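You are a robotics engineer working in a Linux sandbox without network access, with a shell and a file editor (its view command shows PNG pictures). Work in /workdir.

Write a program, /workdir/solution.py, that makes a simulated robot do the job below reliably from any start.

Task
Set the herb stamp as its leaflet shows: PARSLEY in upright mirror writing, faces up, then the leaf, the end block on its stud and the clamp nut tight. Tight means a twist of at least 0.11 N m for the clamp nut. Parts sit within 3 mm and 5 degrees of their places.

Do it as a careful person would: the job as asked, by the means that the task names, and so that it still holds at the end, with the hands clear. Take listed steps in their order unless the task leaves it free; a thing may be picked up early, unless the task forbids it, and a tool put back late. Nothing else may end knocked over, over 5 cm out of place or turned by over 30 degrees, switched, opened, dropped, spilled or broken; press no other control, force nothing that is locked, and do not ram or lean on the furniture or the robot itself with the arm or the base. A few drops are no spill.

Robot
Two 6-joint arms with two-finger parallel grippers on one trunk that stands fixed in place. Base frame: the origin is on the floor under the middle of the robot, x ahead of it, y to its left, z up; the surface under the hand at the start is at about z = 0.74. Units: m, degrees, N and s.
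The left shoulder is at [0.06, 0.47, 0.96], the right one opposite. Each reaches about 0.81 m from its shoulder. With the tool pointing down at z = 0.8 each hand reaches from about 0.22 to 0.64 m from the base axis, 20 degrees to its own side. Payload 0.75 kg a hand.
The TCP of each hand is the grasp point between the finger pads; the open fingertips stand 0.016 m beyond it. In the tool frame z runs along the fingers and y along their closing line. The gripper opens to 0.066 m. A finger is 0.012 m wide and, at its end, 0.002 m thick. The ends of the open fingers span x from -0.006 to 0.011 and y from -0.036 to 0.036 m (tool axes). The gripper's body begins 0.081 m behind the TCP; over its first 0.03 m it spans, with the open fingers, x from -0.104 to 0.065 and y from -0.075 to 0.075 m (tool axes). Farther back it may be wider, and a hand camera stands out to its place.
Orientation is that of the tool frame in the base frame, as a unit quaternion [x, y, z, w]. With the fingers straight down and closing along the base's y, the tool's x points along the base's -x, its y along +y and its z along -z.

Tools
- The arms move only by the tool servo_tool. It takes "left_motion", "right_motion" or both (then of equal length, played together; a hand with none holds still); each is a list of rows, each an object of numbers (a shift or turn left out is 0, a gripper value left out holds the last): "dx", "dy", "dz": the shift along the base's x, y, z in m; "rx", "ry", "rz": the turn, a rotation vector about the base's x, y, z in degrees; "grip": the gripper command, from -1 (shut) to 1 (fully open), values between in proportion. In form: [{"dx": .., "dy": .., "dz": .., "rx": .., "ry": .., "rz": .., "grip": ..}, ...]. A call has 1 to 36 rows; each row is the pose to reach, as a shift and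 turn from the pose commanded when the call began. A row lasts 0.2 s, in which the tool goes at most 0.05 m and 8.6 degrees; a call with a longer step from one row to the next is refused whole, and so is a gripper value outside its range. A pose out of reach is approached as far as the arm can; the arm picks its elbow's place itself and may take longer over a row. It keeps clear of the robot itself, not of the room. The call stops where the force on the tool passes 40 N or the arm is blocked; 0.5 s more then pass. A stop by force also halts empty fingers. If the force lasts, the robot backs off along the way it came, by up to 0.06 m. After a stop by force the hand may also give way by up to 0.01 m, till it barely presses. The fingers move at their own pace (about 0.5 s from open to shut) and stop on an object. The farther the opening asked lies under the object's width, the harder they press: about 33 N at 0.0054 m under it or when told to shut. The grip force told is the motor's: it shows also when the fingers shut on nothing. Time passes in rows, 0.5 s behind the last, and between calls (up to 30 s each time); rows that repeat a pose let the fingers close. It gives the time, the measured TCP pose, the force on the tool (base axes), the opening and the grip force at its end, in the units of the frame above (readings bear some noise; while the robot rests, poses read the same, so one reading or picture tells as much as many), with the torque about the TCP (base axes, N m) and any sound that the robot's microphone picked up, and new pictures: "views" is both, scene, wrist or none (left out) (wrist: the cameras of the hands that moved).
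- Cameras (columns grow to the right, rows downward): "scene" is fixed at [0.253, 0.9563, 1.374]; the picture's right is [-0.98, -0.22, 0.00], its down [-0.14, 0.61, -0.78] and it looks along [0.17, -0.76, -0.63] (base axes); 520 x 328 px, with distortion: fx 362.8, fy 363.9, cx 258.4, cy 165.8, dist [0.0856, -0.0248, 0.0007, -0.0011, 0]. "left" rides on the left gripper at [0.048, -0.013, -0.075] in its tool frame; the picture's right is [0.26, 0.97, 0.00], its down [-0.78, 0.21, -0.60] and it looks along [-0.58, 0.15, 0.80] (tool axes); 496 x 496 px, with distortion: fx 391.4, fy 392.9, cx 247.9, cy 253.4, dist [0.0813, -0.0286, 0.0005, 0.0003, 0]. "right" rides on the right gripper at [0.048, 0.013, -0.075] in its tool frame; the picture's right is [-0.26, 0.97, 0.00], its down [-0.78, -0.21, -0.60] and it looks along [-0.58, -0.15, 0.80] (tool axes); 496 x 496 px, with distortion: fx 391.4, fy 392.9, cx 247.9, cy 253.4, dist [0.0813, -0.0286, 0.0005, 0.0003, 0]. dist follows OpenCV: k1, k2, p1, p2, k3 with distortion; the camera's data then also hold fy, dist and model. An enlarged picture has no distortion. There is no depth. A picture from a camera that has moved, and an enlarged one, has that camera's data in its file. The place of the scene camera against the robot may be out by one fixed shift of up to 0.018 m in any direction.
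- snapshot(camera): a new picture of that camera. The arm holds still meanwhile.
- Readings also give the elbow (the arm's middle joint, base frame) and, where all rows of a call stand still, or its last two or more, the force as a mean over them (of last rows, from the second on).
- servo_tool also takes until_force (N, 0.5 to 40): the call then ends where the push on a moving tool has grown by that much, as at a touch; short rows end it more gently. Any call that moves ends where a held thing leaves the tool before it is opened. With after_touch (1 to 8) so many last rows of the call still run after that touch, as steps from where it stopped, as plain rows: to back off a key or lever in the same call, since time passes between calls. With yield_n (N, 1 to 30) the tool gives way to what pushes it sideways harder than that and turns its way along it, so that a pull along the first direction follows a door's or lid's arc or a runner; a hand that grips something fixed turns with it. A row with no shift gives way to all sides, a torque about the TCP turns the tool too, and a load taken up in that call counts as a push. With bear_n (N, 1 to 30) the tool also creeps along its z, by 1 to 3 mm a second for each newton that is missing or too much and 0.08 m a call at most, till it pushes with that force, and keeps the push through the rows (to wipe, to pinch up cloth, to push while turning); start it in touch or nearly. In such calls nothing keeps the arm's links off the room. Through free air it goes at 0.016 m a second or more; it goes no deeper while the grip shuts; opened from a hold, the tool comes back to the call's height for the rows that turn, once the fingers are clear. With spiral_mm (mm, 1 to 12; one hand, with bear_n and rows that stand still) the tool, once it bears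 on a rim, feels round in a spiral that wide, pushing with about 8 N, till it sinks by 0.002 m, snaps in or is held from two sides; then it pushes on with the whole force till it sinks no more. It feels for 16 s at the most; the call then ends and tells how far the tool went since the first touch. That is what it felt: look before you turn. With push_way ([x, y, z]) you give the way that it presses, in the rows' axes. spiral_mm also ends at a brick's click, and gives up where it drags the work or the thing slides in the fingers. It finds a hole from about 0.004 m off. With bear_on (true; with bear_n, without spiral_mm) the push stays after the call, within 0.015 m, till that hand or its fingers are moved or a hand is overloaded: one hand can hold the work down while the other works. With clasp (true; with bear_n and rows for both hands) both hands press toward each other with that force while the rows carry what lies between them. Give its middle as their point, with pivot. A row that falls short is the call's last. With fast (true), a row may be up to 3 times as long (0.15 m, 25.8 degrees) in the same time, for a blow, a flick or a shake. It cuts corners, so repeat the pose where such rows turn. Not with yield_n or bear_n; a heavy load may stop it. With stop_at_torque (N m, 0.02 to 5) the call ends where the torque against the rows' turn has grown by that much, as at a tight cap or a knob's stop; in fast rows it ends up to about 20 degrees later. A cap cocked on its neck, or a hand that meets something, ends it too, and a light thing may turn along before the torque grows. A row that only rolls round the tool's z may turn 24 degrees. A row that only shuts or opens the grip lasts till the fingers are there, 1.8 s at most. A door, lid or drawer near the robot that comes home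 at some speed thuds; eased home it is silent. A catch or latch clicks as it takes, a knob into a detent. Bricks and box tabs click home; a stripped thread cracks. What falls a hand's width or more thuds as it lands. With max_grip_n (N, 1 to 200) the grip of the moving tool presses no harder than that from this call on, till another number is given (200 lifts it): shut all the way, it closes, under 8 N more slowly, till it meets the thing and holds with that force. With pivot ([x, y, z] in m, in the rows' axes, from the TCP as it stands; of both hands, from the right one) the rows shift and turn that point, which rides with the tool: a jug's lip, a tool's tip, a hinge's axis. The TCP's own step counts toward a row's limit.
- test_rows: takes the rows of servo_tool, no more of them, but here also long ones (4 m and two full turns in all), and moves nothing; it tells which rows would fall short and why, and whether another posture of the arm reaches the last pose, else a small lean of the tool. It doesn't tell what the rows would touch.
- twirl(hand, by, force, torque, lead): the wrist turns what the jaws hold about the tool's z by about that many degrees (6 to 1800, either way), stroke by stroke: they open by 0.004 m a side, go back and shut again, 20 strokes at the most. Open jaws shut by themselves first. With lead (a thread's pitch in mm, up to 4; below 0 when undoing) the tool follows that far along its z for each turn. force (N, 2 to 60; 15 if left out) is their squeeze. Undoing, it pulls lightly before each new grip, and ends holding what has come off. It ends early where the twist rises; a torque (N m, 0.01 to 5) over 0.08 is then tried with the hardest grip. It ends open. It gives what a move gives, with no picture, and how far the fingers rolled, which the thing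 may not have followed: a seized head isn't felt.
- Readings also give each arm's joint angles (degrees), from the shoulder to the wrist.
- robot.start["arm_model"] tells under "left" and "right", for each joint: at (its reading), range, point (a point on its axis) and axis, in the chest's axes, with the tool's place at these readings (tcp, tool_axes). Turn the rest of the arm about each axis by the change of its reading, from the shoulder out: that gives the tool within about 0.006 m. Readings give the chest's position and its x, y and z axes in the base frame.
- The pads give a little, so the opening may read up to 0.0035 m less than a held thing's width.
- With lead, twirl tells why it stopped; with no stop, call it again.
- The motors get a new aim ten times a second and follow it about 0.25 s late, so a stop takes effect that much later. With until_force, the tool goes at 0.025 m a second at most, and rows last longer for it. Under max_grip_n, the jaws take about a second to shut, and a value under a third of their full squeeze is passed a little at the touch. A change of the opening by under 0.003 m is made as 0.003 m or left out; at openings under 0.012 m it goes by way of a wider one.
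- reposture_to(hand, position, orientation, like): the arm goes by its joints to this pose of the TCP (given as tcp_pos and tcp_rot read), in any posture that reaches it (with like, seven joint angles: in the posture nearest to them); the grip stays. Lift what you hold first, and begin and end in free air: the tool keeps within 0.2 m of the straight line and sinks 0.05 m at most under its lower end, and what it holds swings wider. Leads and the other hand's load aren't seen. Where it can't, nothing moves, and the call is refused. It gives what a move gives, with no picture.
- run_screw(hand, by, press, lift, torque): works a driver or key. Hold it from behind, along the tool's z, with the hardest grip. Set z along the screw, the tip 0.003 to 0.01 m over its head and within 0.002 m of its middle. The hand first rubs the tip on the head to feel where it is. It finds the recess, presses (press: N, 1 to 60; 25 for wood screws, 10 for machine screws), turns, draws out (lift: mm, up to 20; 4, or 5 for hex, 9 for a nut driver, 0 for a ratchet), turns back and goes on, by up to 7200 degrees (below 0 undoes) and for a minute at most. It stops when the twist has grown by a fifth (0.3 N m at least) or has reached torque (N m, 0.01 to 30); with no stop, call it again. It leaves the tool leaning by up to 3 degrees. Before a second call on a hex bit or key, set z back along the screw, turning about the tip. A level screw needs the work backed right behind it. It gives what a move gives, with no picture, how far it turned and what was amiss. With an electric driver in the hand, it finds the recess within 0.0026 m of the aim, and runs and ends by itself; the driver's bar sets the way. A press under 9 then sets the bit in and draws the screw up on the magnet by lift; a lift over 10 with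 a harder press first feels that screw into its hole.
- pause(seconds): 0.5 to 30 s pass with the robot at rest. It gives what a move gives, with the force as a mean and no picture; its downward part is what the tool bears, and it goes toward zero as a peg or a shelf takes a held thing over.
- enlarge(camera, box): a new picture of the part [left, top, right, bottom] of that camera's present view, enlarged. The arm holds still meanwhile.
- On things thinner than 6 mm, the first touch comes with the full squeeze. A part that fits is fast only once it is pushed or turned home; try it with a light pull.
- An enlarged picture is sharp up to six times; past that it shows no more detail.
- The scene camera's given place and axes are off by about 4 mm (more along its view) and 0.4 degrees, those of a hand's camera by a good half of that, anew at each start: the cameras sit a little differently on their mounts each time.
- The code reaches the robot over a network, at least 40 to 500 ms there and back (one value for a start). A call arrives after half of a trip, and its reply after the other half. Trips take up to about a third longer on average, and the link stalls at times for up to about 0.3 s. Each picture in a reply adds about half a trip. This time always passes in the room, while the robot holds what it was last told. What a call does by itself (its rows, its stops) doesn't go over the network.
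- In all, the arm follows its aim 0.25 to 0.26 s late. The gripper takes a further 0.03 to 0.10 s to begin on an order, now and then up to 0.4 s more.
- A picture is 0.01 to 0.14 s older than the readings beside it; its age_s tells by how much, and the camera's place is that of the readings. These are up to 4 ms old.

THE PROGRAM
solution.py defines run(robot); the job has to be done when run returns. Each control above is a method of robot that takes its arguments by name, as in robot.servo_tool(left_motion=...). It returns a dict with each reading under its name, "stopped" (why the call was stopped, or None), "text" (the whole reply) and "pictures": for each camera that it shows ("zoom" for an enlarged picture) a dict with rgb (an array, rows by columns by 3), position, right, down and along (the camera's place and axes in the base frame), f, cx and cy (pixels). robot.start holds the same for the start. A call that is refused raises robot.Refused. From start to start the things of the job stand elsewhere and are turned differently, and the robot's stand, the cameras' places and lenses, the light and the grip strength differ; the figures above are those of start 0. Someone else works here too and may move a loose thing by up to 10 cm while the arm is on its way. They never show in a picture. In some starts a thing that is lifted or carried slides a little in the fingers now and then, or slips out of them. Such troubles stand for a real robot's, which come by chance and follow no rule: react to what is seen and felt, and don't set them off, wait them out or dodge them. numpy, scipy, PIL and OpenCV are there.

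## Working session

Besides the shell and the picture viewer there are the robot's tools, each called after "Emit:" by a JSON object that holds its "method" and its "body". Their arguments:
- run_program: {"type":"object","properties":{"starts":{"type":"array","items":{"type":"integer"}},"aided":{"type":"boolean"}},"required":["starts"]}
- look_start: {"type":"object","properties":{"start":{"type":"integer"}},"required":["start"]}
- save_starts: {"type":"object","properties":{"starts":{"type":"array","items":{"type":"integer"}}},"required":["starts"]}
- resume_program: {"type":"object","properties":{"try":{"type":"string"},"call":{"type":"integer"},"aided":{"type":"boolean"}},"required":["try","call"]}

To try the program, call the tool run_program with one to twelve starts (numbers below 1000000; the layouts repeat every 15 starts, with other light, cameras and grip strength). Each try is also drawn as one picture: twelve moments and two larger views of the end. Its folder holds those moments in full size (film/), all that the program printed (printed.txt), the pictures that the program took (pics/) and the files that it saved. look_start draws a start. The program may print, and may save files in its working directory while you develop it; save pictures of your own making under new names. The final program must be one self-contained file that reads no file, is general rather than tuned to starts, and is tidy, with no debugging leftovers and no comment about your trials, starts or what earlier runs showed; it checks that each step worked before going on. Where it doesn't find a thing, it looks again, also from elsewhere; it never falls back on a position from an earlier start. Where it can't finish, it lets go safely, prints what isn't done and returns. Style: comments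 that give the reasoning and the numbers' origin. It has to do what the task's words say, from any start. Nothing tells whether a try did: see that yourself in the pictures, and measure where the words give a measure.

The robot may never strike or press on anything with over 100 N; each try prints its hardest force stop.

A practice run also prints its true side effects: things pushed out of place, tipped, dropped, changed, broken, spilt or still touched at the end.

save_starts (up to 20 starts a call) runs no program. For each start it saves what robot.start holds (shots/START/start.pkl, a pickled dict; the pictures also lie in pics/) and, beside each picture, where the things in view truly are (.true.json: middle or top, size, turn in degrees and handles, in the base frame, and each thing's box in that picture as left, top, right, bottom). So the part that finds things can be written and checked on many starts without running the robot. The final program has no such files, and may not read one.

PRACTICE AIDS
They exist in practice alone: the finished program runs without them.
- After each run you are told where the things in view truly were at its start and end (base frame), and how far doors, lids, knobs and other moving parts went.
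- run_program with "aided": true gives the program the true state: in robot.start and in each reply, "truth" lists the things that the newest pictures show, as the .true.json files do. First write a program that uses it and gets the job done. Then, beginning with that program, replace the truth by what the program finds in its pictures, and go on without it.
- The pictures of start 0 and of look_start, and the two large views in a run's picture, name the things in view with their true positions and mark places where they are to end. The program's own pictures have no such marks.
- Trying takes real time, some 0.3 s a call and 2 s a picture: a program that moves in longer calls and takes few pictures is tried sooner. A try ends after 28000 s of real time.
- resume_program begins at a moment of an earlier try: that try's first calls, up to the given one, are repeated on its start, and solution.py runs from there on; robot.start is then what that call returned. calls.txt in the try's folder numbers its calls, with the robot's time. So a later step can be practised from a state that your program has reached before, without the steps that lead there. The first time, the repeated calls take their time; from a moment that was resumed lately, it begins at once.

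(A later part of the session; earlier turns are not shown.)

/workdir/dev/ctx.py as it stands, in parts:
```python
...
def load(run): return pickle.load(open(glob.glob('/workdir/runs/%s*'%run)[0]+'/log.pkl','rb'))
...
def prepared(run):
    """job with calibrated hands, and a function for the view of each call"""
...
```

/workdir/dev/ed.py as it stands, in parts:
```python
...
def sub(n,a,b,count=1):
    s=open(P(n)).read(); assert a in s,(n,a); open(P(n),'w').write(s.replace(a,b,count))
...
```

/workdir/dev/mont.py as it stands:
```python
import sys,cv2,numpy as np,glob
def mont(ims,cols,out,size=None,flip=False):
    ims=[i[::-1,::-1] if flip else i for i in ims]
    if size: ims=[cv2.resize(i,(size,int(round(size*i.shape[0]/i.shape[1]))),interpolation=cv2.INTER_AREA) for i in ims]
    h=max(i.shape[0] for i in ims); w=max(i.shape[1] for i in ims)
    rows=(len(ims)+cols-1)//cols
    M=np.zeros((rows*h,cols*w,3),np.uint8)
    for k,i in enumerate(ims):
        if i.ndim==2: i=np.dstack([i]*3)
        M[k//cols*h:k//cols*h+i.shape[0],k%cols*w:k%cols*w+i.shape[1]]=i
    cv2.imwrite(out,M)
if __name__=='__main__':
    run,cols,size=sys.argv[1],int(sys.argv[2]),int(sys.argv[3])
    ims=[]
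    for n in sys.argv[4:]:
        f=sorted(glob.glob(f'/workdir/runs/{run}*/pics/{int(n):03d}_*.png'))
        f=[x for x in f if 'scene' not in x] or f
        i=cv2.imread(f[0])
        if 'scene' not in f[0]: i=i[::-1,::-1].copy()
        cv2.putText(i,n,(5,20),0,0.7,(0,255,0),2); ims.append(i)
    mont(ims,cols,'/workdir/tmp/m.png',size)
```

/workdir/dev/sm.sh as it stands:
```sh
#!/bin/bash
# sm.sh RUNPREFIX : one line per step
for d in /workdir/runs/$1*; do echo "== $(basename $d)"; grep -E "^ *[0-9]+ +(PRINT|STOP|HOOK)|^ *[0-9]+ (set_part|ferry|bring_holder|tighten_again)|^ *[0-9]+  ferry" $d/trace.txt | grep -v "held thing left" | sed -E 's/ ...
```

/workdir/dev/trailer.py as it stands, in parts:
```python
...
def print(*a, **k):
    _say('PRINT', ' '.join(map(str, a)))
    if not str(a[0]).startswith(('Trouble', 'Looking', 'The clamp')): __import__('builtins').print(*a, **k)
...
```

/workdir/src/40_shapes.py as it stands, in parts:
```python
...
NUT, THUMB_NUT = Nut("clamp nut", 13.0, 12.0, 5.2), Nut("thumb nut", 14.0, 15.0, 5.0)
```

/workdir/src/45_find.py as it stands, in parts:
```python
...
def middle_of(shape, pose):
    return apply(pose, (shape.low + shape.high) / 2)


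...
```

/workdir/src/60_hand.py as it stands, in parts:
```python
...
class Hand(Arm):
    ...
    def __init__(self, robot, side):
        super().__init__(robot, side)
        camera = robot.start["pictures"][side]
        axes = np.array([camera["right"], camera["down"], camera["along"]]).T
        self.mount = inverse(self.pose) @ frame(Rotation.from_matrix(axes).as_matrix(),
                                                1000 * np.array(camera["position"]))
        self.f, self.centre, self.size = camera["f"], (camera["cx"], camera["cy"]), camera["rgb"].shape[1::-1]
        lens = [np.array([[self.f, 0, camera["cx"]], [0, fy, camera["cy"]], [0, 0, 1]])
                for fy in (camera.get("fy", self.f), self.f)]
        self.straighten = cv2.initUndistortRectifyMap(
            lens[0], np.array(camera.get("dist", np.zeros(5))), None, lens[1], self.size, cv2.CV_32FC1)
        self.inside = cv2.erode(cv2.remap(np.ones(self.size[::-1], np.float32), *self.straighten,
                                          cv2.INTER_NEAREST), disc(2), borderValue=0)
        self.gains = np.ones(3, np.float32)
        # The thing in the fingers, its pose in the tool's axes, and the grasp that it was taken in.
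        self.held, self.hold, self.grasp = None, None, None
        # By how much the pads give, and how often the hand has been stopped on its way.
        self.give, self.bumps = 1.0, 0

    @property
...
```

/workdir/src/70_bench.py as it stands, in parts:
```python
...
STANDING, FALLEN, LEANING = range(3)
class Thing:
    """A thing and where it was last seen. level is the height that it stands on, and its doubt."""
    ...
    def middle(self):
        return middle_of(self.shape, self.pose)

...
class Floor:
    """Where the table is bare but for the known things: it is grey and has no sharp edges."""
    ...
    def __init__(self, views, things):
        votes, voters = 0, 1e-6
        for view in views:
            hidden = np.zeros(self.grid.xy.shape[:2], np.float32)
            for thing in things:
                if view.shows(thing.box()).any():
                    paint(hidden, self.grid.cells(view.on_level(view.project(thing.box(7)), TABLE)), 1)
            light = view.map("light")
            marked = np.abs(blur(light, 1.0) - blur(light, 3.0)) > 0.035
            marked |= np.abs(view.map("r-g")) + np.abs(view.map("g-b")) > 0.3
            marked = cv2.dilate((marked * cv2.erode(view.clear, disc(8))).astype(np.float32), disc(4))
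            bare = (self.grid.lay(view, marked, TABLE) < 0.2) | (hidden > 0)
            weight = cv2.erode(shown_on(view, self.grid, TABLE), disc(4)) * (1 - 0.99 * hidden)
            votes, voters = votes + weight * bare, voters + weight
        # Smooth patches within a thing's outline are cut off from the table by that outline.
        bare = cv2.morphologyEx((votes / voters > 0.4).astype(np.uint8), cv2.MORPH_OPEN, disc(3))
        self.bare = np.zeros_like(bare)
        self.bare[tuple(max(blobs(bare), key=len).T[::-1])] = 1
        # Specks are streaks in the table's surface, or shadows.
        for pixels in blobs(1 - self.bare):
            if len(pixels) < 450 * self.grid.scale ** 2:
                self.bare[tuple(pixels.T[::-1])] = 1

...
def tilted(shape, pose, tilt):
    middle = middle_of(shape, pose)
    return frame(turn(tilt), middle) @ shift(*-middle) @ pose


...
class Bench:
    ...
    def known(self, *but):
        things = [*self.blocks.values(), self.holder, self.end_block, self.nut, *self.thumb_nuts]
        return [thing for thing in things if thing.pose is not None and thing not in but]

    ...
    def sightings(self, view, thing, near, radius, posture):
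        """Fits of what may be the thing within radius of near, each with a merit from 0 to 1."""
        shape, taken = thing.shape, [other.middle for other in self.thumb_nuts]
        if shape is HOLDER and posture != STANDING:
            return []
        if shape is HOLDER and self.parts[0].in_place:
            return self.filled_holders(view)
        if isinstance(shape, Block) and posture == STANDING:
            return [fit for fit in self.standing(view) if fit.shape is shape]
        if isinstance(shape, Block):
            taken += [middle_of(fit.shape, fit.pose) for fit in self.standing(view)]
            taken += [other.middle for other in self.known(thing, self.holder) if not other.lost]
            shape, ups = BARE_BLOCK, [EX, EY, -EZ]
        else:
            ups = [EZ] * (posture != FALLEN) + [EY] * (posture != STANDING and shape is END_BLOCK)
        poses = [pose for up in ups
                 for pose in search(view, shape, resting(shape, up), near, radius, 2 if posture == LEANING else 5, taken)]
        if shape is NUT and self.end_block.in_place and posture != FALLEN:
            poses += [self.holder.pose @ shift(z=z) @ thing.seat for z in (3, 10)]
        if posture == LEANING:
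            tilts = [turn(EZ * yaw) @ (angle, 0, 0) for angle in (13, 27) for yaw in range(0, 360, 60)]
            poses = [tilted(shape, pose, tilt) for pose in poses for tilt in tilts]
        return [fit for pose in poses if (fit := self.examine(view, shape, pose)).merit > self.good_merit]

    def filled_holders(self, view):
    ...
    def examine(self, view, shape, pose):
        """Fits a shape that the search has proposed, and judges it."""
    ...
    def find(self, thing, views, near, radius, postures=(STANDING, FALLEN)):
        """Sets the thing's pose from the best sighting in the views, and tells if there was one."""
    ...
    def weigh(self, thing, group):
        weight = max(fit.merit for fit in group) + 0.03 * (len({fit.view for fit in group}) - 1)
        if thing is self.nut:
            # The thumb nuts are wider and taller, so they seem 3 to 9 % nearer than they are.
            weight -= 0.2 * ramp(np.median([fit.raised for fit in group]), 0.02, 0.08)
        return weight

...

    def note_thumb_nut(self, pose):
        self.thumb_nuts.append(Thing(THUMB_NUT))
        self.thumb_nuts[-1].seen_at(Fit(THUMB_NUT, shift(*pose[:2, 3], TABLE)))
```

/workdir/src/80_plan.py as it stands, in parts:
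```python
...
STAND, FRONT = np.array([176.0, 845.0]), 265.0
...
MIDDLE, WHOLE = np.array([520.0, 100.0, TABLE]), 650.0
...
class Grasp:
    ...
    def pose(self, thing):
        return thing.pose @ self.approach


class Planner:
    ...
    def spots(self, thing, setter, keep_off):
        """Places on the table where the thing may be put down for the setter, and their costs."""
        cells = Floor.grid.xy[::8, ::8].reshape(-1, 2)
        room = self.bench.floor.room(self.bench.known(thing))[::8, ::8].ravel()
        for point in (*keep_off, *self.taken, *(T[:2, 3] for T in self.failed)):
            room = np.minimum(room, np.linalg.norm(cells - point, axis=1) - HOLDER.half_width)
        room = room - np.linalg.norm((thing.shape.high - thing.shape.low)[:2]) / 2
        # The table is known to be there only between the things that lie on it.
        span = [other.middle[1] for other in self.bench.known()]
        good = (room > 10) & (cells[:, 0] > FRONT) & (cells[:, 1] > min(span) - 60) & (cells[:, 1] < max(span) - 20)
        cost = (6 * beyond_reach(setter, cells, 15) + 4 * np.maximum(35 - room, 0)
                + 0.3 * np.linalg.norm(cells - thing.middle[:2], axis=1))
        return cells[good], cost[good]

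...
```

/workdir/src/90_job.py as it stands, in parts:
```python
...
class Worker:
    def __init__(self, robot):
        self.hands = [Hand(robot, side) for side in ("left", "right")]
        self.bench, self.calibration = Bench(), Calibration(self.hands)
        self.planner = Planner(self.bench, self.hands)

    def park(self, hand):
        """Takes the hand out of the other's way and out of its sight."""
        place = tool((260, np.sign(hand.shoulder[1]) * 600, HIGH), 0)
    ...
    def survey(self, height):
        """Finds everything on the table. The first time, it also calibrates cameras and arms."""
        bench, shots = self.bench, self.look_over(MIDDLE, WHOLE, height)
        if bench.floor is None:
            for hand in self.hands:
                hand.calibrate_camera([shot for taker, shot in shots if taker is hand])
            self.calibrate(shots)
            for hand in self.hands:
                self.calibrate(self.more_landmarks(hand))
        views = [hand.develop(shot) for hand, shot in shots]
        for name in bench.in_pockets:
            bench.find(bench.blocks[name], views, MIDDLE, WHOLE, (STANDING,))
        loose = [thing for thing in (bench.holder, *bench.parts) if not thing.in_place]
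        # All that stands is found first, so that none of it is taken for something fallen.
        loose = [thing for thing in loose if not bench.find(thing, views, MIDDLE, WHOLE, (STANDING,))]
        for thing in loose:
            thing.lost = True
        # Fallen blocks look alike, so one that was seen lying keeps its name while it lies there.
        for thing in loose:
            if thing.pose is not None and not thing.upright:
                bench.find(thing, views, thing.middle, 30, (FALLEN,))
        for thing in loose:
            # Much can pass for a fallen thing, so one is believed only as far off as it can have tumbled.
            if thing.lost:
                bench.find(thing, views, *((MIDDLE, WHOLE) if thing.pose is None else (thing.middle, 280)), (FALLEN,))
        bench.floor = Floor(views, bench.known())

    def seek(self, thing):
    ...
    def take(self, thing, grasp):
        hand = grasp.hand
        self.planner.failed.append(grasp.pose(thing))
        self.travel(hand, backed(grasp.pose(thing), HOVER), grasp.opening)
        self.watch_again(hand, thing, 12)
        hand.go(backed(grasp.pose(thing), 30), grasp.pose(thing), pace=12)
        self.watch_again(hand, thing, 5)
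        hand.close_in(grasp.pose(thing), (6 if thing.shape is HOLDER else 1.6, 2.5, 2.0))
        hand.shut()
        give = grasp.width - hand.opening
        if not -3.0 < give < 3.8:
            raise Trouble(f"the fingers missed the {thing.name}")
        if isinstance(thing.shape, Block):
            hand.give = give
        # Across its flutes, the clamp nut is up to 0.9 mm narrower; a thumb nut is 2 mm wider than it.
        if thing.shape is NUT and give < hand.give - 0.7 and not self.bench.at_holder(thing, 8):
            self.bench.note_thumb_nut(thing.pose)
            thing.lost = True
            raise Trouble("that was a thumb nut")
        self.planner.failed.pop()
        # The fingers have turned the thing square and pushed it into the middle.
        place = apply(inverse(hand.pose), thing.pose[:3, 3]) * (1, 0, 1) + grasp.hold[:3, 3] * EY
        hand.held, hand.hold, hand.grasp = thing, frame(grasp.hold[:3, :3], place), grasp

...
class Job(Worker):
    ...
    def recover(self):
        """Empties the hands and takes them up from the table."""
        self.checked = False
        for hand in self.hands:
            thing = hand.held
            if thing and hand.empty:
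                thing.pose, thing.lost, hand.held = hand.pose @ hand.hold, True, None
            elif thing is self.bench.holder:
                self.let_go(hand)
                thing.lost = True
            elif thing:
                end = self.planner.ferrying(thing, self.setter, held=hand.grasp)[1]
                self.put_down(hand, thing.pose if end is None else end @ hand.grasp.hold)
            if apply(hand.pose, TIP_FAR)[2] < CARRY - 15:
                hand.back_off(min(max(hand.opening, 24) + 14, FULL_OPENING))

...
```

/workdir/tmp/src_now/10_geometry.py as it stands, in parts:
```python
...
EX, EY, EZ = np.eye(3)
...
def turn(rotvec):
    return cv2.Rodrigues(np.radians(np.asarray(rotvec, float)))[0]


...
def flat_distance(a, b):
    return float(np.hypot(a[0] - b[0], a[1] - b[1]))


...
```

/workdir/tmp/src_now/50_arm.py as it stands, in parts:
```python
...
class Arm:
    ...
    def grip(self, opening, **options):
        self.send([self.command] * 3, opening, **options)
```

```bash
cd /workdir && cat src/50_arm* && ls runs | tail -30
```

```text
# ---------------------------------------------------------------------------------------------
# The arms
# ---------------------------------------------------------------------------------------------

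DOWN = np.diag([-1.0, 1.0, -1.0])
# Link lengths and joint ranges from robot.start["arm_model"]. The joints are: base, shoulder,
# elbow, forearm roll, wrist pitch and tool roll, the three rolls signed alike for both arms.
ELBOW, FOREARM, HAND = np.array([59.55, 0.0, 300.0]), 300.0, 199.8
UPPER_ARM = np.linalg.norm(ELBOW)
STRAIGHT = turn(EY * 90)
JOINT_LOW = np.array([-172, -100, 22, -110, 6, -172])
JOINT_HIGH = np.array([172, 71, 170, 110, 124, 172])
FULL_OPENING = 66.0
# A joint comes to rest short of its command by sag + friction when it has gone up, and by
# sag - friction when it has gone down. As measured in free moves of both arms, in degrees:
# the sag for each metre of lever that the hand's weight has about the joint, the friction
# without load, and what a metre of lever adds to it.
SAG = np.array([0.0, -2.5, -1.8, -5.8, -2.4, 0.0])
FRICTION = np.array([0.27, -0.11, 0.38, 0.08, 0.09, 0.26])
LOADED_FRICTION = np.array([0.0, 1.72, 0.0, 0.0, 0.0, 0.0])


def tool(position, yaw, lean=(0, 0, 0)):
    """Fingers down with the camera looking toward yaw, then leant by that rotation vector."""
    return frame(turn(lean) @ turn(EZ * yaw) @ DOWN, position)


def backed(T, distance):
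    return T @ shift(z=-distance)


def yaw_of(T):
    upright = turn(swing(T[:3, 2], -EZ)) @ T[:3, :3]
    return heading(-upright[:, 0])


class Arm:
    """One arm. It moves by its joints, as each has its own dead band to be made up for."""

    def __init__(self, robot, side):
        self.robot, self.side = robot, side
        model = robot.start["arm_model"][side]
        self.shoulder = 1000 * (np.array(robot.start["chest position"]) + model["point"][1])
        self.signs = np.array([model["axis"][0][2], 1, 1, model["axis"][0][2], 1, model["axis"][0][2]])
        # What has to be added to the joints' readings to give their true angles.
        self.offsets = np.zeros(6)
        self.read(robot.start)
        self.forget_command()

    def forward(self, q):
        R = turn(EZ * q[0]) @ turn(EY * q[1])
        p = self.shoulder + R @ ELBOW
        R = R @ turn(EY * (q[2] - 90))
        p = p + R[:, 0] * FOREARM
        R = R @ turn(EX * q[3]) @ turn(EY * q[4]) @ turn(EX * q[5])
        return frame(R @ STRAIGHT, p + R[:, 0] * HAND)

    def backward(self, T):
        """The joint angles for that pose, or None beyond the arm's length."""
        wrist = T[:3, 3] - HAND * T[:3, 2] - self.shoulder
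        out, far = np.hypot(*wrist[:2]), np.linalg.norm(wrist)
        if not 50 < far < UPPER_ARM + FOREARM:
            return None
        rise = np.arctan2(wrist[2], out) + np.arccos(
            (UPPER_ARM ** 2 + far ** 2 - FOREARM ** 2) / (2 * UPPER_ARM * far))
        shoulder = np.degrees(np.arctan2(ELBOW[2], ELBOW[0]) - rise)
        pitch = heading((out - UPPER_ARM * np.cos(rise), UPPER_ARM * np.sin(rise) - wrist[2]))
        hand = (turn(EZ * heading(wrist)) @ turn(EY * pitch)).T @ T[:3, :3] @ STRAIGHT.T
        return np.array([heading(wrist), shoulder, pitch + 90 - shoulder,
                         heading((-hand[2, 0], hand[1, 0])),
                         heading((hand[0, 0], np.hypot(hand[0, 1], hand[0, 2]))),
                         heading((hand[0, 2], hand[0, 1]))])

    def spare(self, T):
        """How many degrees the tightest joint has left at that pose; below 0 out of reach."""
        q = self.backward(T)
        if q is None:
            return -99.0
        return float(np.minimum(q - self.offsets - JOINT_LOW, JOINT_HIGH - q + self.offsets).min())

    def lags(self, q):
        """Each joint's sag and friction in that posture."""
        drops = [backed(self.forward(q + step), HAND / 2)[2, 3] for step in (0, *0.01 * np.eye(6))]
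        lever = (drops[0] - drops[1:]) / np.radians(0.01) / 1000
        return SAG * lever, FRICTION + LOADED_FRICTION * np.abs(lever)

    def bearing(self, point):
        return heading(point[:2] - self.shoulder[:2])

    def read(self, reply):
        """The angles read to 0.1 degree only; the TCP's place, read to 0.1 mm, refines them."""
        q = np.delete(reply[self.side + "_joint angles"], 2) * self.signs
        here = self.forward(q)[:3, 3]
        slope = np.stack([self.forward(q + 0.01 * e)[:3, 3] - here for e in np.eye(6)], 1) * 100
        miss = 1000 * np.array(reply[self.side + "_tcp_pos"]) - here
        self.joints = q + slope.T @ np.linalg.solve(slope @ slope.T + 9 * np.eye(3), miss)
        self.pose = self.forward(self.joints + self.offsets)
        self.opening = 1000 * reply[self.side + "_gripper_width"]
        self.twist = reply[self.side + "_torque"][2]
        self.reply = reply

    def call(self, control, **arguments):
        try:
            self.read(control(**arguments))
        except self.robot.Refused as refusal:
            raise Trouble(str(refusal)) from refusal

    def forget_command(self):
        """The robot has set its command itself: after a stop, to where the arm is."""
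        self.command, self.aim, self.sure = self.forward(self.joints), self.pose, False

    def renew_command(self):
        """Rows go on from the last command, but this call takes a pose in the base frame.
        It needs free air."""
        T = self.forward(self.joints + self.lags(self.joints)[0])
        self.call(self.robot.reposture_to, hand=self.side, position=(T[:3, 3] / 1000).tolist(),
                  orientation=Rotation.from_matrix(T[:3, :3]).as_quat().tolist(),
                  like=list(self.reply[self.side + "_joint angles"]))
        self.command, self.aim, self.sure = T, self.pose, True

    def route(self, start, end, pace):
        """Poses about pace apart. They swing round the shoulder, so they stay within reach."""
        ends = []
        for T in (start, end):
            out = T[:3, 3] - self.shoulder
            back = turn(-EZ * heading(out))
            roll = self.backward(T)[5]
            ends.append(np.r_[heading(out), np.hypot(*out[:2]), T[2, 3],
                              wrap(yaw_of(T) - heading(out) + roll) - roll,
                              back @ swing(-EZ, T[:3, 2])])
        change = ends[1] - ends[0]
        length = np.linalg.norm([np.radians(change[0]) * max(e[1] for e in ends), *change[1:3]])
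        angle = abs(change[0] + change[3]) + np.linalg.norm(change[4:]) + 0.5 * abs(change[0])
        count = int(max(length / pace, angle / min(7.0, pace), 1) + 0.999)
        # The last step is split, as the soft arm overshoots when it is stopped abruptly.
        for k in [*range(1, count), *([count - 0.4, count - 0.1] if length > 12 else []), count]:
            bearing, out, z, yaw, *lean = ends[0] + change * k / count
            about = turn(EZ * bearing)
            place = self.shoulder * (1, 1, 0) + about @ (out, 0, z)
            yield tool(place, bearing + yaw, about @ lean)

    def passable(self, *poses):
        """Whether the route through the poses stays within reach and needs no wrist flip."""
        if min(self.spare(T) for T in poses) < -4:
            return False
        route = [poses[0]] + [T for a, b in zip(poses, poses[1:]) for T in self.route(a, b, 40)]
        if min(self.spare(T) for T in route[1:]) < min(0.5, self.spare(poses[0])):
            return False
        return np.abs(np.diff([self.backward(T) for T in route], axis=0)).max() < 35

    def move(self, *targets, pace=30.0, opening=None, touching=False, **options):
        """Goes through the targets. While touching, it goes on from its last aim, which may lie
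        inside what it touches."""
        start = self.aim if touching else self.pose
        last, way, commands = self.backward(start), np.zeros(6), []
        for target in targets:
            for T in self.route(start, target, pace):
                q = self.backward(T)
                way = np.where(np.abs(q - last) > 0.04, np.sign(q - last), way)
                last = np.where(np.abs(q - last) > 0.04, q, last)
                sag, friction = self.lags(q - self.offsets)
                resting = q - self.offsets + sag
                commands.append(resting + way * friction)
            start = target
        pushed = commands[-1]
        # Taking the push off again stops the joints from creeping on.
        commands += [pushed] * 2 + [pushed if touching else resting]
        self.aim = start
        stopped = self.send([self.forward(c) for c in commands], opening, **options)
        # A miss of over a centimetre is no dead band: the robot may have changed its command.
        self.sure &= touching or np.linalg.norm(self.pose[:3, 3] - start[:3, 3]) < 10
        return stopped

    def send(self, poses, opening=None, views="none", **options):
        """Commands the poses, a row each, and returns why the robot stopped, if it did."""
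        steps, last = [], self.command
        for T in poses:
            # A row may go 50 mm and 8.6 degrees at most.
            spin = rotvec_of(T[:3, :3] @ last[:3, :3].T)
            count = int(max(np.linalg.norm(T[:3, 3] - last[:3, 3]) / 48, np.linalg.norm(spin) / 8.3)) + 1
            steps += [frame(turn(spin * k / count) @ last[:3, :3],
                            last[:3, 3] + (T[:3, 3] - last[:3, 3]) * k / count)
                      for k in range(1, count + 1)]
            last = T
        while steps:
            # Twenty rows keep a call's whole turn below 180 degrees.
            part, steps = steps[:20], steps[20:]
            rows = [dict(zip(("dx", "dy", "dz", "rx", "ry", "rz"), map(float, np.r_[
                (T[:3, 3] - self.command[:3, 3]) / 1000, rotvec_of(T[:3, :3] @ self.command[:3, :3].T)])))
                for T in part]
            if opening is not None:
                rows[0]["grip"] = 2 * opening / FULL_OPENING - 1
            self.call(self.robot.servo_tool, **{self.side + "_motion": rows},
                      views="none" if steps else views, **options)
            self.command = part[-1]
            if self.reply["stopped"]:
                self.forget_command()
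                return self.reply["stopped"]
        return None

    def roll(self, to, sink=0.0, **options):
        """Turns the last joint alone to that angle; the others stay where their friction holds them."""
        angle = to - self.backward(self.command)[5]
        shares = np.linspace(0, 1, int(abs(angle) / 8) + 2)[1:]
        stopped = self.send([self.command @ frame(turn(EZ * angle * share), EZ * sink * share)
                             for share in (*shares, 1, 1)], **options)
        self.aim = self.pose
        return stopped

    def grip(self, opening, **options):
        self.send([self.command] * 3, opening, **options)
030_start142
030_start144
030_start145
031_start144
031_start146
032_start143
032_start147
033_start148
033_start149
033_start150
033_start151
033_start152
033_start153
033_start154
033_start155
034_start150
035_start150
036_start163
036_start165
037_start158
037_start159
038_start159
039_start170
039_start171
039_start173
039_start180
040_start172
040_start179
040_start188
040_start195
```

```bash
cd /workdir && python - <<'E'
import json,glob
for s in range(15):
    seen=[]
    for f in glob.glob(f'shots/{s}/**/*.true.json',recursive=True):
        d=json.load(open(f))
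        for t in (d if isinstance(d,list) else d.get('things',d.get('truth',[]))):
            if 'nut' in t['name']:
                p=[v for k,v in t.items() if k in('middle','top','position','pos','centre','center')]
                e=(t['name'],tuple(p[0]) if p else str(t))
                if e not in seen: seen.append(e)
    print(s,seen)
E
cat dev/n2.py; cat runs/040_start195/printed.txt | tail -40 | cut -c1-200
```

```text
0 [('clamp nut', (0.496, -0.024, 0.746)), ('thumb nut', (0.444, -0.12, 0.747))]
1 [('clamp nut', (0.466, -0.145, 0.746))]
2 [('clamp nut', (0.49, -0.297, 0.746))]
3 [('clamp nut', (0.564, 0.174, 0.746))]
4 [('clamp nut', (0.461, -0.301, 0.746))]
5 [('clamp nut', (0.487, -0.136, 0.746)), ('thumb nut', (0.444, -0.22, 0.747))]
6 [('clamp nut', (0.559, 0.047, 0.746)), ('thumb nut', (0.444, -0.27, 0.747))]
7 [('clamp nut', (0.436, -0.308, 0.746)), ('thumb nut', (0.444, -0.52, 0.747)), ('thumb nut', (0.514, -0.51, 0.747))]
8 [('clamp nut', (0.437, 0.023, 0.746)), ('thumb nut', (0.444, -0.22, 0.747))]
9 [('clamp nut', (0.499, -0.289, 0.746))]
10 [('clamp nut', (0.396, 0.079, 0.746))]
11 [('clamp nut', (0.608, -0.041, 0.746))]
12 [('clamp nut', (0.485, 0.109, 0.746))]
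13 [('clamp nut', (0.492, 0.109, 0.746))]
14 [('clamp nut', (0.437, -0.074, 0.746))]
from ctx import *
job,L,first,V=prepared('033_start148'); b=job.bench
b.holder.seen_at(Fit(HOLDER,frame(turn(EZ*31.3),(354,5.3,741.5))))
for p in b.parts[:9]: p.in_place=True; p.lost=False; p.pose=b.holder.pose@p.seat
b.nut.pose=shift(283,-37,773)
ims=[]
calls=[i for i,(n,k,r) in enumerate(L) if i>=407 and i<430 and n=='servo_tool' and r.get('pictures')]
say(calls, [t for t in truth_at(L,420).values() if t['name']=='clamp nut'])
for i in calls:
    v=V(i)
    for z in (4,10):
      best=None
      for tilt in [(0,0,0),(12,0,0),(-12,0,0),(0,12,0),(0,-12,0)]:
        pose=b.holder.pose@shift(z=z)@b.nut.seat@frame(turn(tilt))
        f=b.examine(v,NUT,pose)
        if tilt==(0,0,0): say(i,z,'plain %.2f sup %.2f'%(f.merit,f.support),fmt(f.pose),end=' | ')
        if best is None or f.merit>best.merit: best=f
      say('best %.2f sup %.2f'%(best.merit,best.support),fmt(best.pose))
    ims.append(drawn(v,best,str(i)))
cv2.imwrite('/workdir/tmp/m.png',np.hstack([cv2.resize(im,(330,330)) for im in ims[:5]]))
Not done, as the clamp nut is nowhere to be seen. Still to be set: clamp nut
calls 746 sim 2008 real 841 cpu 195
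```

```bash
cd /workdir && bash dev/sm.sh 040 2>/dev/null | tail -70 | cut -c1-220; ls runs/040_start195 | head -20
```

```text
== 040_start172
 36 bring_holder;51 ferry P;54 !P is not where it was;54 ? P;62 ferry P;73 DROP P [ 458 -137 755] y1 t0;73 ? P;81 + P;102 + A;114 DROP A [ 500 -217 755] y158 t180;114 ? A;123 ferry A;137 ? A;142 ferry A;156 ? A;162 + A;1

== 040_start179
 49 ferry P;61 + P;82 ferry A;96 + A;118 + R;129 DROP R [322 271 755] y-68 t0;129 ? R;139 + R;161 + S;180 ferry L;192 + L;214 + E;224 DROP E [297 238 755] y69 t180;224 ? E;239 ferry E;252 ? E;255 ferry E;269 ? E;273 + E;

== 040_start188
 44 bring_holder;62 + P;88 + A;111 + R;126 DROP R [411 107 765] y59 t58;128 ? R;137 ferry R;143 !R is not where it was;145 ? R;160 ferry R;164 !R is not where it was;164 ? R;180 ferry R;186 !something is in the hand's wa

== 040_start195
 46 ferry P;59 + P;85 + A;105 + R;117 DROP R [420 224 748] y84 t90;117 ? R;125 ferry R;137 ? R;145 + R;169 ferry S;181 + S;206 + L;228 + E;249 + Y;260 DROP Y [460 107 751] y-57 t90;260 ? Y;268 ferry Y;281 ? Y;287 + Y;298

calls.txt
film
film.png
fits
log.pkl
pics
printed.txt
solution.py
trace.txt
```

```bash
cd /workdir/dev && for r in ../runs/03[2-9]_* ../runs/040_* ../runs/02[7-9]_* ../runs/03[01]_*; do [ -f $r/log.pkl ] && echo -n "$(basename $r):$(( ${r##*start} % 15 )) "; done; echo; cat > th1.py <<'E'
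from ctx import *
for run in sys.argv[1:]:
    job,L,first,V=prepared(run); b=job.bench
    views=[V(i) for i in first]
    tr=[]
    for n,k,r in L[:first[-1]+1]:
        for t in r.get('truth') or []:
            if 'nut' in t['name']:
                p=np.array(t.get('middle',t.get('top',t.get('position',t.get('centre')))))*1000
                if not any(np.linalg.norm(p-q)<5 for _,q in tr): tr.append((t['name'],p))
    say('==',run,[(n[:5],p.round().tolist()) for n,p in tr])
    groups=[]
    for v in views:
        for f in b.sightings(v,b.nut,MIDDLE,WHOLE,STANDING):
            f.view=v
            g=next((g for g in groups if flat_distance(g[0].pose[:3,3],f.pose[:3,3])<28),None)
            groups.append([f]) if g is None else g.append(f)
    for g in groups:
        f=max(g,key=lambda f:f.merit); who=[n for n,p in tr if flat_distance(p,f.pose[:3,3])<25]
        say('  ',who,'w %.2f'%b.weigh(b.nut,g),f.pose[:3,3].round(),'merit',[round(f.merit,2) for f in g],'raised',[round(f.raised,3) for f in g])
E
python - <<'E'
import pickle,glob
L=pickle.load(open('/workdir/runs/040_start195/log.pkl','rb'))
print([t for t in L[0][2]['truth'] if 'nut' in t['name']])
E
```

```text
032_start143:8 032_start147:12 033_start148:13 033_start149:14 033_start150:0 033_start151:1 033_start152:2 033_start153:3 033_start154:4 033_start155:5 035_start150:0 036_start163:13 036_start165:0 037_start158:8 037_start159:9 039_start170:5 039_start171:6 039_start173:8 039_start180:0 040_start172:7 040_start179:14 040_start188:8 040_start195:0 027_start123:3 027_start125:5 028_start123:3 028_start125:5 030_start135:0 030_start136:1 030_start137:2 030_start139:4 030_start141:6 030_start142:7 030_start144:9 030_start145:10 031_start144:9 031_start146:11 
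[{'name': 'clamp nut', 'centre': [0.496, -0.024, 0.746], 'size': [0.026, 0.026, 0.012], 'yaw': -22.0, 'tilt': 0, 'foot_top_z': [0.74, 0.752]}, {'name': 'thumb nut', 'centre': [0.444, -0.12, 0.747], 'size': [0.028, 0.028, 0.015], 'yaw': -90.0, 'tilt': 0, 'foot_top_z': [0.74, 0.755]}]
```

```bash
cd /workdir/dev && export OMP_NUM_THREADS=1; (timeout 550 python th1.py 033_start150 033_start151 033_start152 033_start153 033_start154 033_start155 039_start171 040_start172 040_start195 > ../tmp/a.txt 2>&1 &  timeout 550 python th1.py 040_start188 037_start159 030_start145 031_start146 032_start147 033_start148 033_start149 036_start165 039_start180 > ../tmp/b.txt 2>&1; wait); cat ../tmp/a.txt ../tmp/b.txt | sed 's/np.float64//g; s/np.float32//g; s/[()]//g' | cut -c1-200
```

```text
== 033_start150 ['clamp', [496.0, -24.0, 746.0], 'thumb', [444.0, -120.0, 747.0], 'thumb', [514.0, -110.0, 747.0]]
   ['clamp nut'] w 0.99 [496.   1. 747.] merit [0.9, 0.79, 0.83, 0.88] raised [0.019, 0.001, 0.002, -0.014]
   ['thumb nut'] w 0.64 [ 514. -107.  759.] merit [0.71, 0.69] raised [0.052, 0.049]
   ['thumb nut'] w 0.59 [ 440. -124.  761.] merit [0.69] raised [0.051]
   [] w 0.54 [435. -96. 768.] merit [0.68] raised [0.064]
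== 033_start151 ['clamp', [466.0, -145.0, 746.0], 'thumb', [514.0, -310.0, 747.0], 'thumb', [444.0, -320.0, 747.0]]
   ['thumb nut'] w 0.66 [ 516. -306.  760.] merit [0.72, 0.71, 0.7] raised [0.057, 0.055, 0.036]
   ['clamp nut'] w 0.99 [ 470. -144.  738.] merit [0.85, 0.87, 0.85, 0.79, 0.78] raised [-0.007, -0.007, -0.006, 0.0, -0.015]
   ['thumb nut'] w 0.68 [ 442. -318.  752.] merit [0.69, 0.72] raised [0.054, 0.03]
== 033_start152 ['clamp', [490.0, -297.0, 746.0], 'thumb', [514.0, -410.0, 747.0], 'thumb', [444.0, -420.0, 747.0]]
   ['thumb nut'] w 0.75 [ 441. -415.  753.] merit [0.75, 0.72, 0.71] raised [0.035, 0.054, 0.038]
   ['clamp nut'] w 0.97 [ 491. -297.  736.] merit [0.86, 0.91, 0.9] raised [-0.009, -0.01, -0.012]
   ['thumb nut'] w 0.76 [ 510. -408.  749.] merit [0.75, 0.75] raised [0.024, 0.031]
== 033_start153 ['clamp', [564.0, 173.0, 746.0], 'thumb', [564.0, -260.0, 747.0], 'thumb', [494.0, -270.0, 747.0]]
   ['thumb nut'] w 0.61 [ 499. -271.  759.] merit [0.73] raised [0.055]
   ['clamp nut'] w 0.90 [566. 180. 740.] merit [0.84, 0.84, 0.76] raised [0.001, -0.0, -0.0]
== 033_start154 ['clamp', [461.0, -301.0, 746.0], 'thumb', [444.0, -420.0, 747.0], 'thumb', [514.0, -410.0, 747.0]]
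   ['thumb nut'] w 0.70 [ 518. -404.  756.] merit [0.77] raised [0.041]
   ['clamp nut'] w 1.09 [ 470. -300.  740.] merit [0.89, 0.84, 0.94, 0.91, 0.92, 0.9] raised [-0.005, -0.011, -0.001, -0.003, -0.003, -0.003]
   ['thumb nut'] w 0.65 [ 450. -414.  755.] merit [0.72] raised [0.041]
== 033_start155 ['clamp', [487.0, -136.0, 746.0], 'thumb', [444.0, -220.0, 747.0], 'thumb', [514.0, -210.0, 747.0]]
   ['clamp nut'] w 0.99 [ 489. -140.  741.] merit [0.86, 0.83, 0.87, 0.86, 0.84] raised [-0.005, 0.006, 0.003, 0.007, 0.003]
   ['thumb nut'] w 0.54 [ 442. -224.  767.] merit [0.74] raised [0.083]
== 039_start171 ['clamp', [559.0, 47.0, 746.0], 'thumb', [514.0, -260.0, 747.0], 'thumb', [444.0, -270.0, 747.0]]
   ['thumb nut'] w 0.58 [ 441. -273.  767.] merit [0.69, 0.73] raised [0.066, 0.082]
   ['thumb nut'] w 0.60 [ 511. -270.  759.] merit [0.72] raised [0.054]
   ['clamp nut'] w 0.89 [562.  47. 738.] merit [0.8, 0.81, 0.83] raised [-0.001, -0.003, -0.004]
== 040_start172 ['clamp', [436.0, -308.0, 746.0], 'thumb', [444.0, -520.0, 747.0], 'thumb', [514.0, -510.0, 747.0]]
   ['clamp nut'] w 0.99 [ 439. -307.  737.] merit [0.86, 0.86, 0.89, 0.9] raised [-0.003, -0.013, -0.003, -0.009]
   ['thumb nut'] w 0.67 [ 514. -498.  762.] merit [0.71, 0.69] raised [0.055, 0.029]
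   ['thumb nut'] w 0.68 [ 447. -519.  749.] merit [0.69] raised [0.024]
== 040_start195 ['clamp', [496.0, -24.0, 746.0], 'thumb', [444.0, -120.0, 747.0], 'thumb', [514.0, -110.0, 747.0]]
   ['thumb nut'] w 0.74 [ 445. -104.  757.] merit [0.71, 0.71, 0.74] raised [0.028, 0.039, 0.042]
   ['clamp nut'] w 1.06 [499.  -3. 743.] merit [0.94, 0.87, 0.93, 0.92, 0.9] raised [0.007, 0.005, 0.001, -0.0, -0.011]
   ['thumb nut'] w 0.63 [512. -92. 759.] merit [0.72] raised [0.045]
== 040_start188 ['clamp', [437.0, 23.0, 746.0], 'thumb', [444.0, -220.0, 747.0], 'thumb', [514.0, -210.0, 747.0]]
   ['clamp nut'] w 0.92 [442.  22. 742.] merit [0.83, 0.75, 0.77, 0.82] raised [0.006, -0.001, -0.005, -0.0]
   ['thumb nut'] w 0.54 [ 449. -226.  762.] merit [0.69] raised [0.065]
   [] w 0.49 [ 423. -170.  787.] merit [0.69] raised [0.087]
== 037_start159 ['clamp', [499.0, -290.0, 746.0], 'thumb', [444.0, -420.0, 747.0], 'thumb', [514.0, -410.0, 747.0]]
   ['clamp nut'] w 0.93 [ 500. -291.  739.] merit [0.86, 0.87, 0.8] raised [-0.001, -0.002, -0.003]
   ['thumb nut'] w 0.76 [ 447. -420.  760.] merit [0.69, 0.68, 0.68, 0.76] raised [0.037, 0.055, 0.036, 0.058]
   ['thumb nut'] w 0.52 [ 514. -411.  766.] merit [0.72] raised [0.079]
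== 030_start145 ['clamp', [396.0, 79.0, 746.0], 'thumb', [444.0, -320.0, 747.0], 'thumb', [514.0, -310.0, 747.0]]
   ['clamp nut'] w 1.00 [402.  79. 737.] merit [0.82, 0.7, 0.79, 0.88, 0.88] raised [-0.003, -0.003, -0.007, -0.005, -0.008]
   ['thumb nut'] w 0.63 [ 449. -320.  760.] merit [0.71, 0.69] raised [0.059, 0.047]
   ['thumb nut'] w 0.75 [ 515. -310.  766.] merit [0.79, 0.68, 0.7] raised [0.08, 0.05, 0.046]
== 031_start146 ['clamp', [608.0, -42.0, 746.0], 'thumb', [494.0, -270.0, 747.0], 'thumb', [564.0, -260.0, 747.0]]
   ['thumb nut'] w 0.61 [ 551. -262.  755.] merit [0.7, 0.68] raised [0.042, 0.068]
   ['clamp nut'] w 0.92 [599. -43. 739.] merit [0.81, 0.86, 0.81] raised [-0.003, -0.003, -0.004]
   ['thumb nut'] w 0.51 [ 484. -277.  765.] merit [0.68] raised [0.071]
== 032_start147 ['clamp', [485.0, 109.0, 746.0], 'thumb', [444.0, -320.0, 747.0], 'thumb', [514.0, -310.0, 747.0]]
   ['clamp nut'] w 1.01 [491. 109. 737.] merit [0.89, 0.84, 0.77, 0.75, 0.75] raised [-0.008, -0.0, -0.002, 0.008, -0.0]
== 033_start148 ['clamp', [492.0, 109.0, 746.0], 'thumb', [544.0, -270.0, 747.0], 'thumb', [614.0, -260.0, 747.0]]
   ['thumb nut'] w 0.62 [ 616. -269.  758.] merit [0.7, 0.71] raised [0.061, 0.052]
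   ['thumb nut'] w 0.57 [ 548. -278.  763.] merit [0.69, 0.7] raised [0.067, 0.069]
   ['clamp nut'] w 0.96 [500. 104. 741.] merit [0.87, 0.84, 0.84, 0.86] raised [0.003, -0.002, 0.004, 0.003]
== 033_start149 ['clamp', [437.0, -75.0, 746.0], 'thumb', [444.0, -220.0, 747.0], 'thumb', [514.0, -210.0, 747.0]]
   ['thumb nut'] w 0.61 [ 511. -207.  763.] merit [0.69, 0.72] raised [0.06, 0.068]
   ['clamp nut'] w 1.01 [443. -73. 740.] merit [0.87, 0.85, 0.88, 0.89, 0.86] raised [0.004, -0.001, 0.0, 0.0, -0.015]
   ['thumb nut'] w 0.51 [ 445. -217.  768.] merit [0.71] raised [0.085]
== 036_start165 ['clamp', [496.0, -24.0, 746.0], 'thumb', [444.0, -120.0, 747.0], 'thumb', [514.0, -110.0, 747.0]]
   ['thumb nut'] w 0.78 [ 503. -104.  756.] merit [0.71, 0.71, 0.78, 0.73] raised [0.044, 0.045, 0.04, 0.071]
   ['clamp nut'] w 1.05 [494. -13. 739.] merit [0.92, 0.93, 0.9, 0.89, 0.9] raised [0.002, -0.002, -0.002, 0.001, 0.002]
   ['thumb nut'] w 0.69 [ 434. -113.  757.] merit [0.78, 0.71] raised [0.046, 0.067]
== 039_start180 ['clamp', [496.0, -24.0, 746.0], 'thumb', [444.0, -120.0, 747.0], 'thumb', [514.0, -110.0, 747.0]]
   ['clamp nut'] w 1.06 [497. -14. 740.] merit [0.9, 0.85, 0.84, 0.82, 0.85, 0.91] raised [0.022, 0.006, -0.001, -0.0, -0.005, 0.0]
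   ['thumb nut'] w 0.71 [ 442. -109.  757.] merit [0.68, 0.77, 0.7] raised [0.058, 0.041, 0.053]
   ['thumb nut'] w 0.70 [ 512. -101.  753.] merit [0.7, 0.74, 0.7] raised [0.049, 0.03, 0.058]
```

```bash
cd /workdir/dev && cat ed.py && cat > _e.py <<'E'
from ed import *
sub('70','''        shape, taken = thing.shape, [other.middle for other in self.thumb_nuts]
''','''        shape, taken = thing.shape, []
''')
sub('70','''        if posture == LEANING:
            tilts = [turn(EZ * yaw) @ (angle, 0, 0) for angle in (13, 27) for yaw in range(0, 360, 60)]
            poses = [tilted(shape, pose, tilt) for pose in poses for tilt in tilts]
        return [fit for pose in poses if (fit := self.examine(view, shape, pose)).merit > self.good_merit]
''','''        if isinstance(shape, Nut):
            others = [other for other in (self.nut, *self.thumb_nuts) if other is not thing]
            poses = [pose for pose in poses if all(flat_distance(pose[:3, 3], other.middle) > 30 for other in others)]
        if posture == LEANING:
            tilts = [turn(EZ * yaw) @ (angle, 0, 0) for angle in (13, 27) for yaw in range(0, 360, 60)]
            poses = [tilted(shape, pose, tilt) for pose in poses for tilt in tilts]
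        return [fit for pose in poses if (fit := self.examine(view, shape, pose)).merit > self.good_merit]
''')
sub('70','''    def note_thumb_nut(self, pose):''','''    def find_thumb_nuts(self, views):
        """Once the clamp nut is known, the other nuts are noted, lest they be taken for it later."""
        while not self.nut.lost and self.find(other := Thing(THUMB_NUT), views, MIDDLE, WHOLE, (STANDING,)):
            self.thumb_nuts.append(other)

    def note_thumb_nut(self, pose):''')
E
python _e.py; cat > th2.py <<'E'
from ctx import *
import time
for run in sys.argv[1:]:
    job,L,first,V=prepared(run); b=job.bench
    views=[V(i) for i in first]
    tr=[]
    for n,k,r in L[:first[-1]+1]:
        for t in r.get('truth') or []:
            if 'nut' in t['name']:
                p=np.array(t['centre'])*1000
                if not any(np.linalg.norm(p-q)<5 for _,q in tr): tr.append((t['name'],p))
    b.find(b.nut,views,MIDDLE,WHOLE,(STANDING,)); t=time.time()
    b.find_thumb_nuts(views)
    say(run,[p.round()[:2].tolist() for n,p in tr if n[0]=='t'],'found',[t.middle.round().tolist() for t in b.thumb_nuts],'%.0fs'%(time.time()-t),end=' ')
    b.nut.lost=True; b.thumb_nuts.append(Thing(NUT)); b.thumb_nuts[-1].pose=b.nut.pose
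    say('again:',b.find(b.nut,views,MIDDLE,WHOLE,(STANDING,)) and b.nut.middle.round())
E
export OMP_NUM_THREADS=1; (timeout 550 python th2.py 033_start150 033_start151 033_start152 033_start153 033_start154 033_start155 039_start171 040_start172 040_start195 > ../tmp/a.txt 2>&1 &  timeout 550 python th2.py 040_start188 037_start159 030_start145 031_start146 032_start147 033_start148 033_start149 036_start165 039_start180 > ../tmp/b.txt 2>&1; wait); cat ../tmp/a.txt ../tmp/b.txt | sed 's/\.0\b//g' | cut -c1-200
```

```text
import os; os.chdir('/workdir')
import glob
def P(n): return glob.glob('/workdir/src/%s*.py'%n)[0]
def sub(n,a,b,count=1):
    s=open(P(n)).read(); assert a in s,(n,a); open(P(n),'w').write(s.replace(a,b,count))
def cut(n,a,b,new=''):
    s=open(P(n)).read(); i=s.index(a); j=s.index(b,i+1) if b else len(s); open(P(n),'w').write(s[:i]+new+s[j:])
033_start150 [[444, -120], [514, -110]] found [[519, -100, 748], [444, -116, 748]] 7s again: False
033_start151 [[514, -310], [444, -320]] found [[519, -311, 741], [448, -321, 744]] 6s again: False
033_start152 [[514, -410], [444, -420]] found [[513, -410, 744], [440, -420, 742]] 5s again: False
033_start153 [[564, -260], [494, -270]] found [[497, -263, 740], [567, -257, 747]] 8s again: False
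033_start154 [[444, -420], [514, -410]] found [[521, -410, 747], [451, -419, 748]] 8s again: False
033_start155 [[444, -220], [514, -210]] found [[443, -222, 749], [514, -212, 746]] 8s again: False
039_start171 [[514, -260], [444, -270]] found [[510, -263, 741], [443, -275, 750]] 8s again: False
040_start172 [[444, -520], [514, -510]] found [[516, -513, 744], [445, -521, 745]] 5s again: False
040_start195 [[444, -120], [514, -110]] found [[449, -114, 747], [520, -103, 747]] 8s again: False
040_start188 [[444, -220], [514, -210]] found [[445, -220, 743], [518, -211, 743]] 6s again: False
037_start159 [[444, -420], [514, -410]] found [[442, -423, 742], [513, -413, 748], [637, -421, 740]] 7s again: False
030_start145 [[444, -320], [514, -310]] found [[516, -312, 748], [445, -322, 743]] 6s again: False
031_start146 [[494, -270], [564, -260]] found [[482, -269, 747], [556, -264, 746]] 8s again: False
032_start147 [[444, -320], [514, -310]] found [[514, -311, 743], [447, -321, 746], [638, -301, 736]] 10s again: False
033_start148 [[544, -270], [614, -260]] found [[617, -270, 750], [552, -281, 744]] 8s again: False
033_start149 [[444, -220], [514, -210]] found [[519, -208, 745], [447, -217, 750]] 8s again: False
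036_start165 [[444, -120], [514, -110]] found [[511, -107, 748], [439, -115, 749]] 7s again: False
039_start180 [[444, -120], [514, -110]] found [[441, -107, 741], [518, -101, 748]] 9s again: False
```

```bash
cd /workdir/dev && cat > _e.py <<'E'
from ed import *
sub('70','''        while not self.nut.lost and self.find(other := Thing(THUMB_NUT), views, MIDDLE, WHOLE, (STANDING,)):
            self.thumb_nuts.append(other)
''','''        for other in [Thing(THUMB_NUT) for _ in range(3)]:
            if self.nut.lost or not self.find(other, views, MIDDLE, WHOLE, (STANDING,)):
                return
            self.thumb_nuts.append(other)
''')
sub('70','''        if shape is NUT and self.end_block.in_place and posture != FALLEN:
''','''        poses = [pose for pose in poses if middle_of(shape, pose)[0] > STAND[0] + 10]
        if shape is NUT and self.end_block.in_place and posture != FALLEN:
''')
sub('80','for other in self.bench.known()]','for other in self.bench.known(*self.bench.thumb_nuts)]')
sub('90','''        bench.floor = Floor(views, bench.known())
''','''        if bench.floor is None:
            bench.find_thumb_nuts(views)
        bench.floor = Floor(views, bench.known())
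''')
sub('90','''            hand.give = give
''','''            self.give = give
''')
sub('90','give < hand.give - 0.7','give < self.give - 0.7')
sub('90','''        self.planner = Planner(self.bench, self.hands)
''','''        self.planner = Planner(self.bench, self.hands)
        # By how much the pads give, as read on the last block.
        self.give = 1.0
''')
sub('60','''        # By how much the pads give, and how often the hand has been stopped on its way.
        self.give, self.bumps = 1.0, 0
''','''        # How often the hand has been stopped on its way.
        self.bumps = 0
''')
sub('90','''                thing.pose, thing.lost, hand.held = hand.pose @ hand.hold, True, None
''','''                thing.pose, thing.lost, hand.held = hand.pose @ hand.hold, True, None
                # It may still hang by an edge, and would then be carried off.
                hand.grip(20)
''')
E
python _e.py; cd ..; grep -n "give" src/* dev/trailer.py dev/pl4.py | cut -c1-150; cat build.py; cat dev/sm.sh
```

```text
src/50_arm.py:47:        # What has to be added to the joints' readings to give their true angles.
src/65_calibrate.py:7:    # The task gives 2 to 6 degrees for the hand; most of that is in the wrist's soft joints.
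src/90_job.py:12:        # By how much the pads give, as read on the last block.
src/90_job.py:13:        self.give = 1.0
src/90_job.py:117:        give = grasp.width - hand.opening
src/90_job.py:118:        if not -3.0 < give < 3.8:
src/90_job.py:121:            self.give = give
src/90_job.py:123:        if thing.shape is NUT and give < self.give - 0.7 and not self.bench.at_holder(thing, 8):
src/90_job.py:383:        measured. idle is the reading that the joint's own friction gives."""
"""python build.py [dev [RUN CALL]] : writes solution.py from src/"""
import glob,sys
s=''.join(open(f).read() for f in sorted(glob.glob('/workdir/src/[0-9]*.py')))
if sys.argv[1:]:
    t=open('/workdir/dev/trailer.py').read()
    if sys.argv[2:]: t=t.replace('RESUME = None','RESUME = (%r, %d)'%(glob.glob('/workdir/runs/%s*'%sys.argv[2])[0],int(sys.argv[3])))
    s+=t.replace('DROP = 0','DROP = %s'%(sys.argv[1][4:] if sys.argv[1].startswith('drop') else 0))
compile(s,'solution.py','exec'); open('/workdir/solution.py','w').write(s); print(s.count('\n'),'lines')
#!/bin/bash
# sm.sh RUNPREFIX : one line per step
for d in /workdir/runs/$1*; do echo "== $(basename $d)"; grep -E "^ *[0-9]+ +(PRINT|STOP|HOOK)|^ *[0-9]+ (set_part|ferry|bring_holder|tighten_again)|^ *[0-9]+  ferry" $d/trace.txt | grep -v "held thing left" | sed -E 's/ from \[[^]]*\] true//; s/ holder true.*//; s/ grasp.*//; s/ +/ /g; s/Looking for the/?/; s/ PRINT//; s/ set_part/ +/; s/Trouble: (the )?/!/; s/ \([0-9]+\)$//' | cut -c1-${2:-60} | tr '\n' ';' | sed 's/; /;/g' | cut -c1-${3:-1500}; echo; done
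```

```bash
cd /workdir && python build.py dev && cp -r src snap/src_041
```

```text
2388 lines
```

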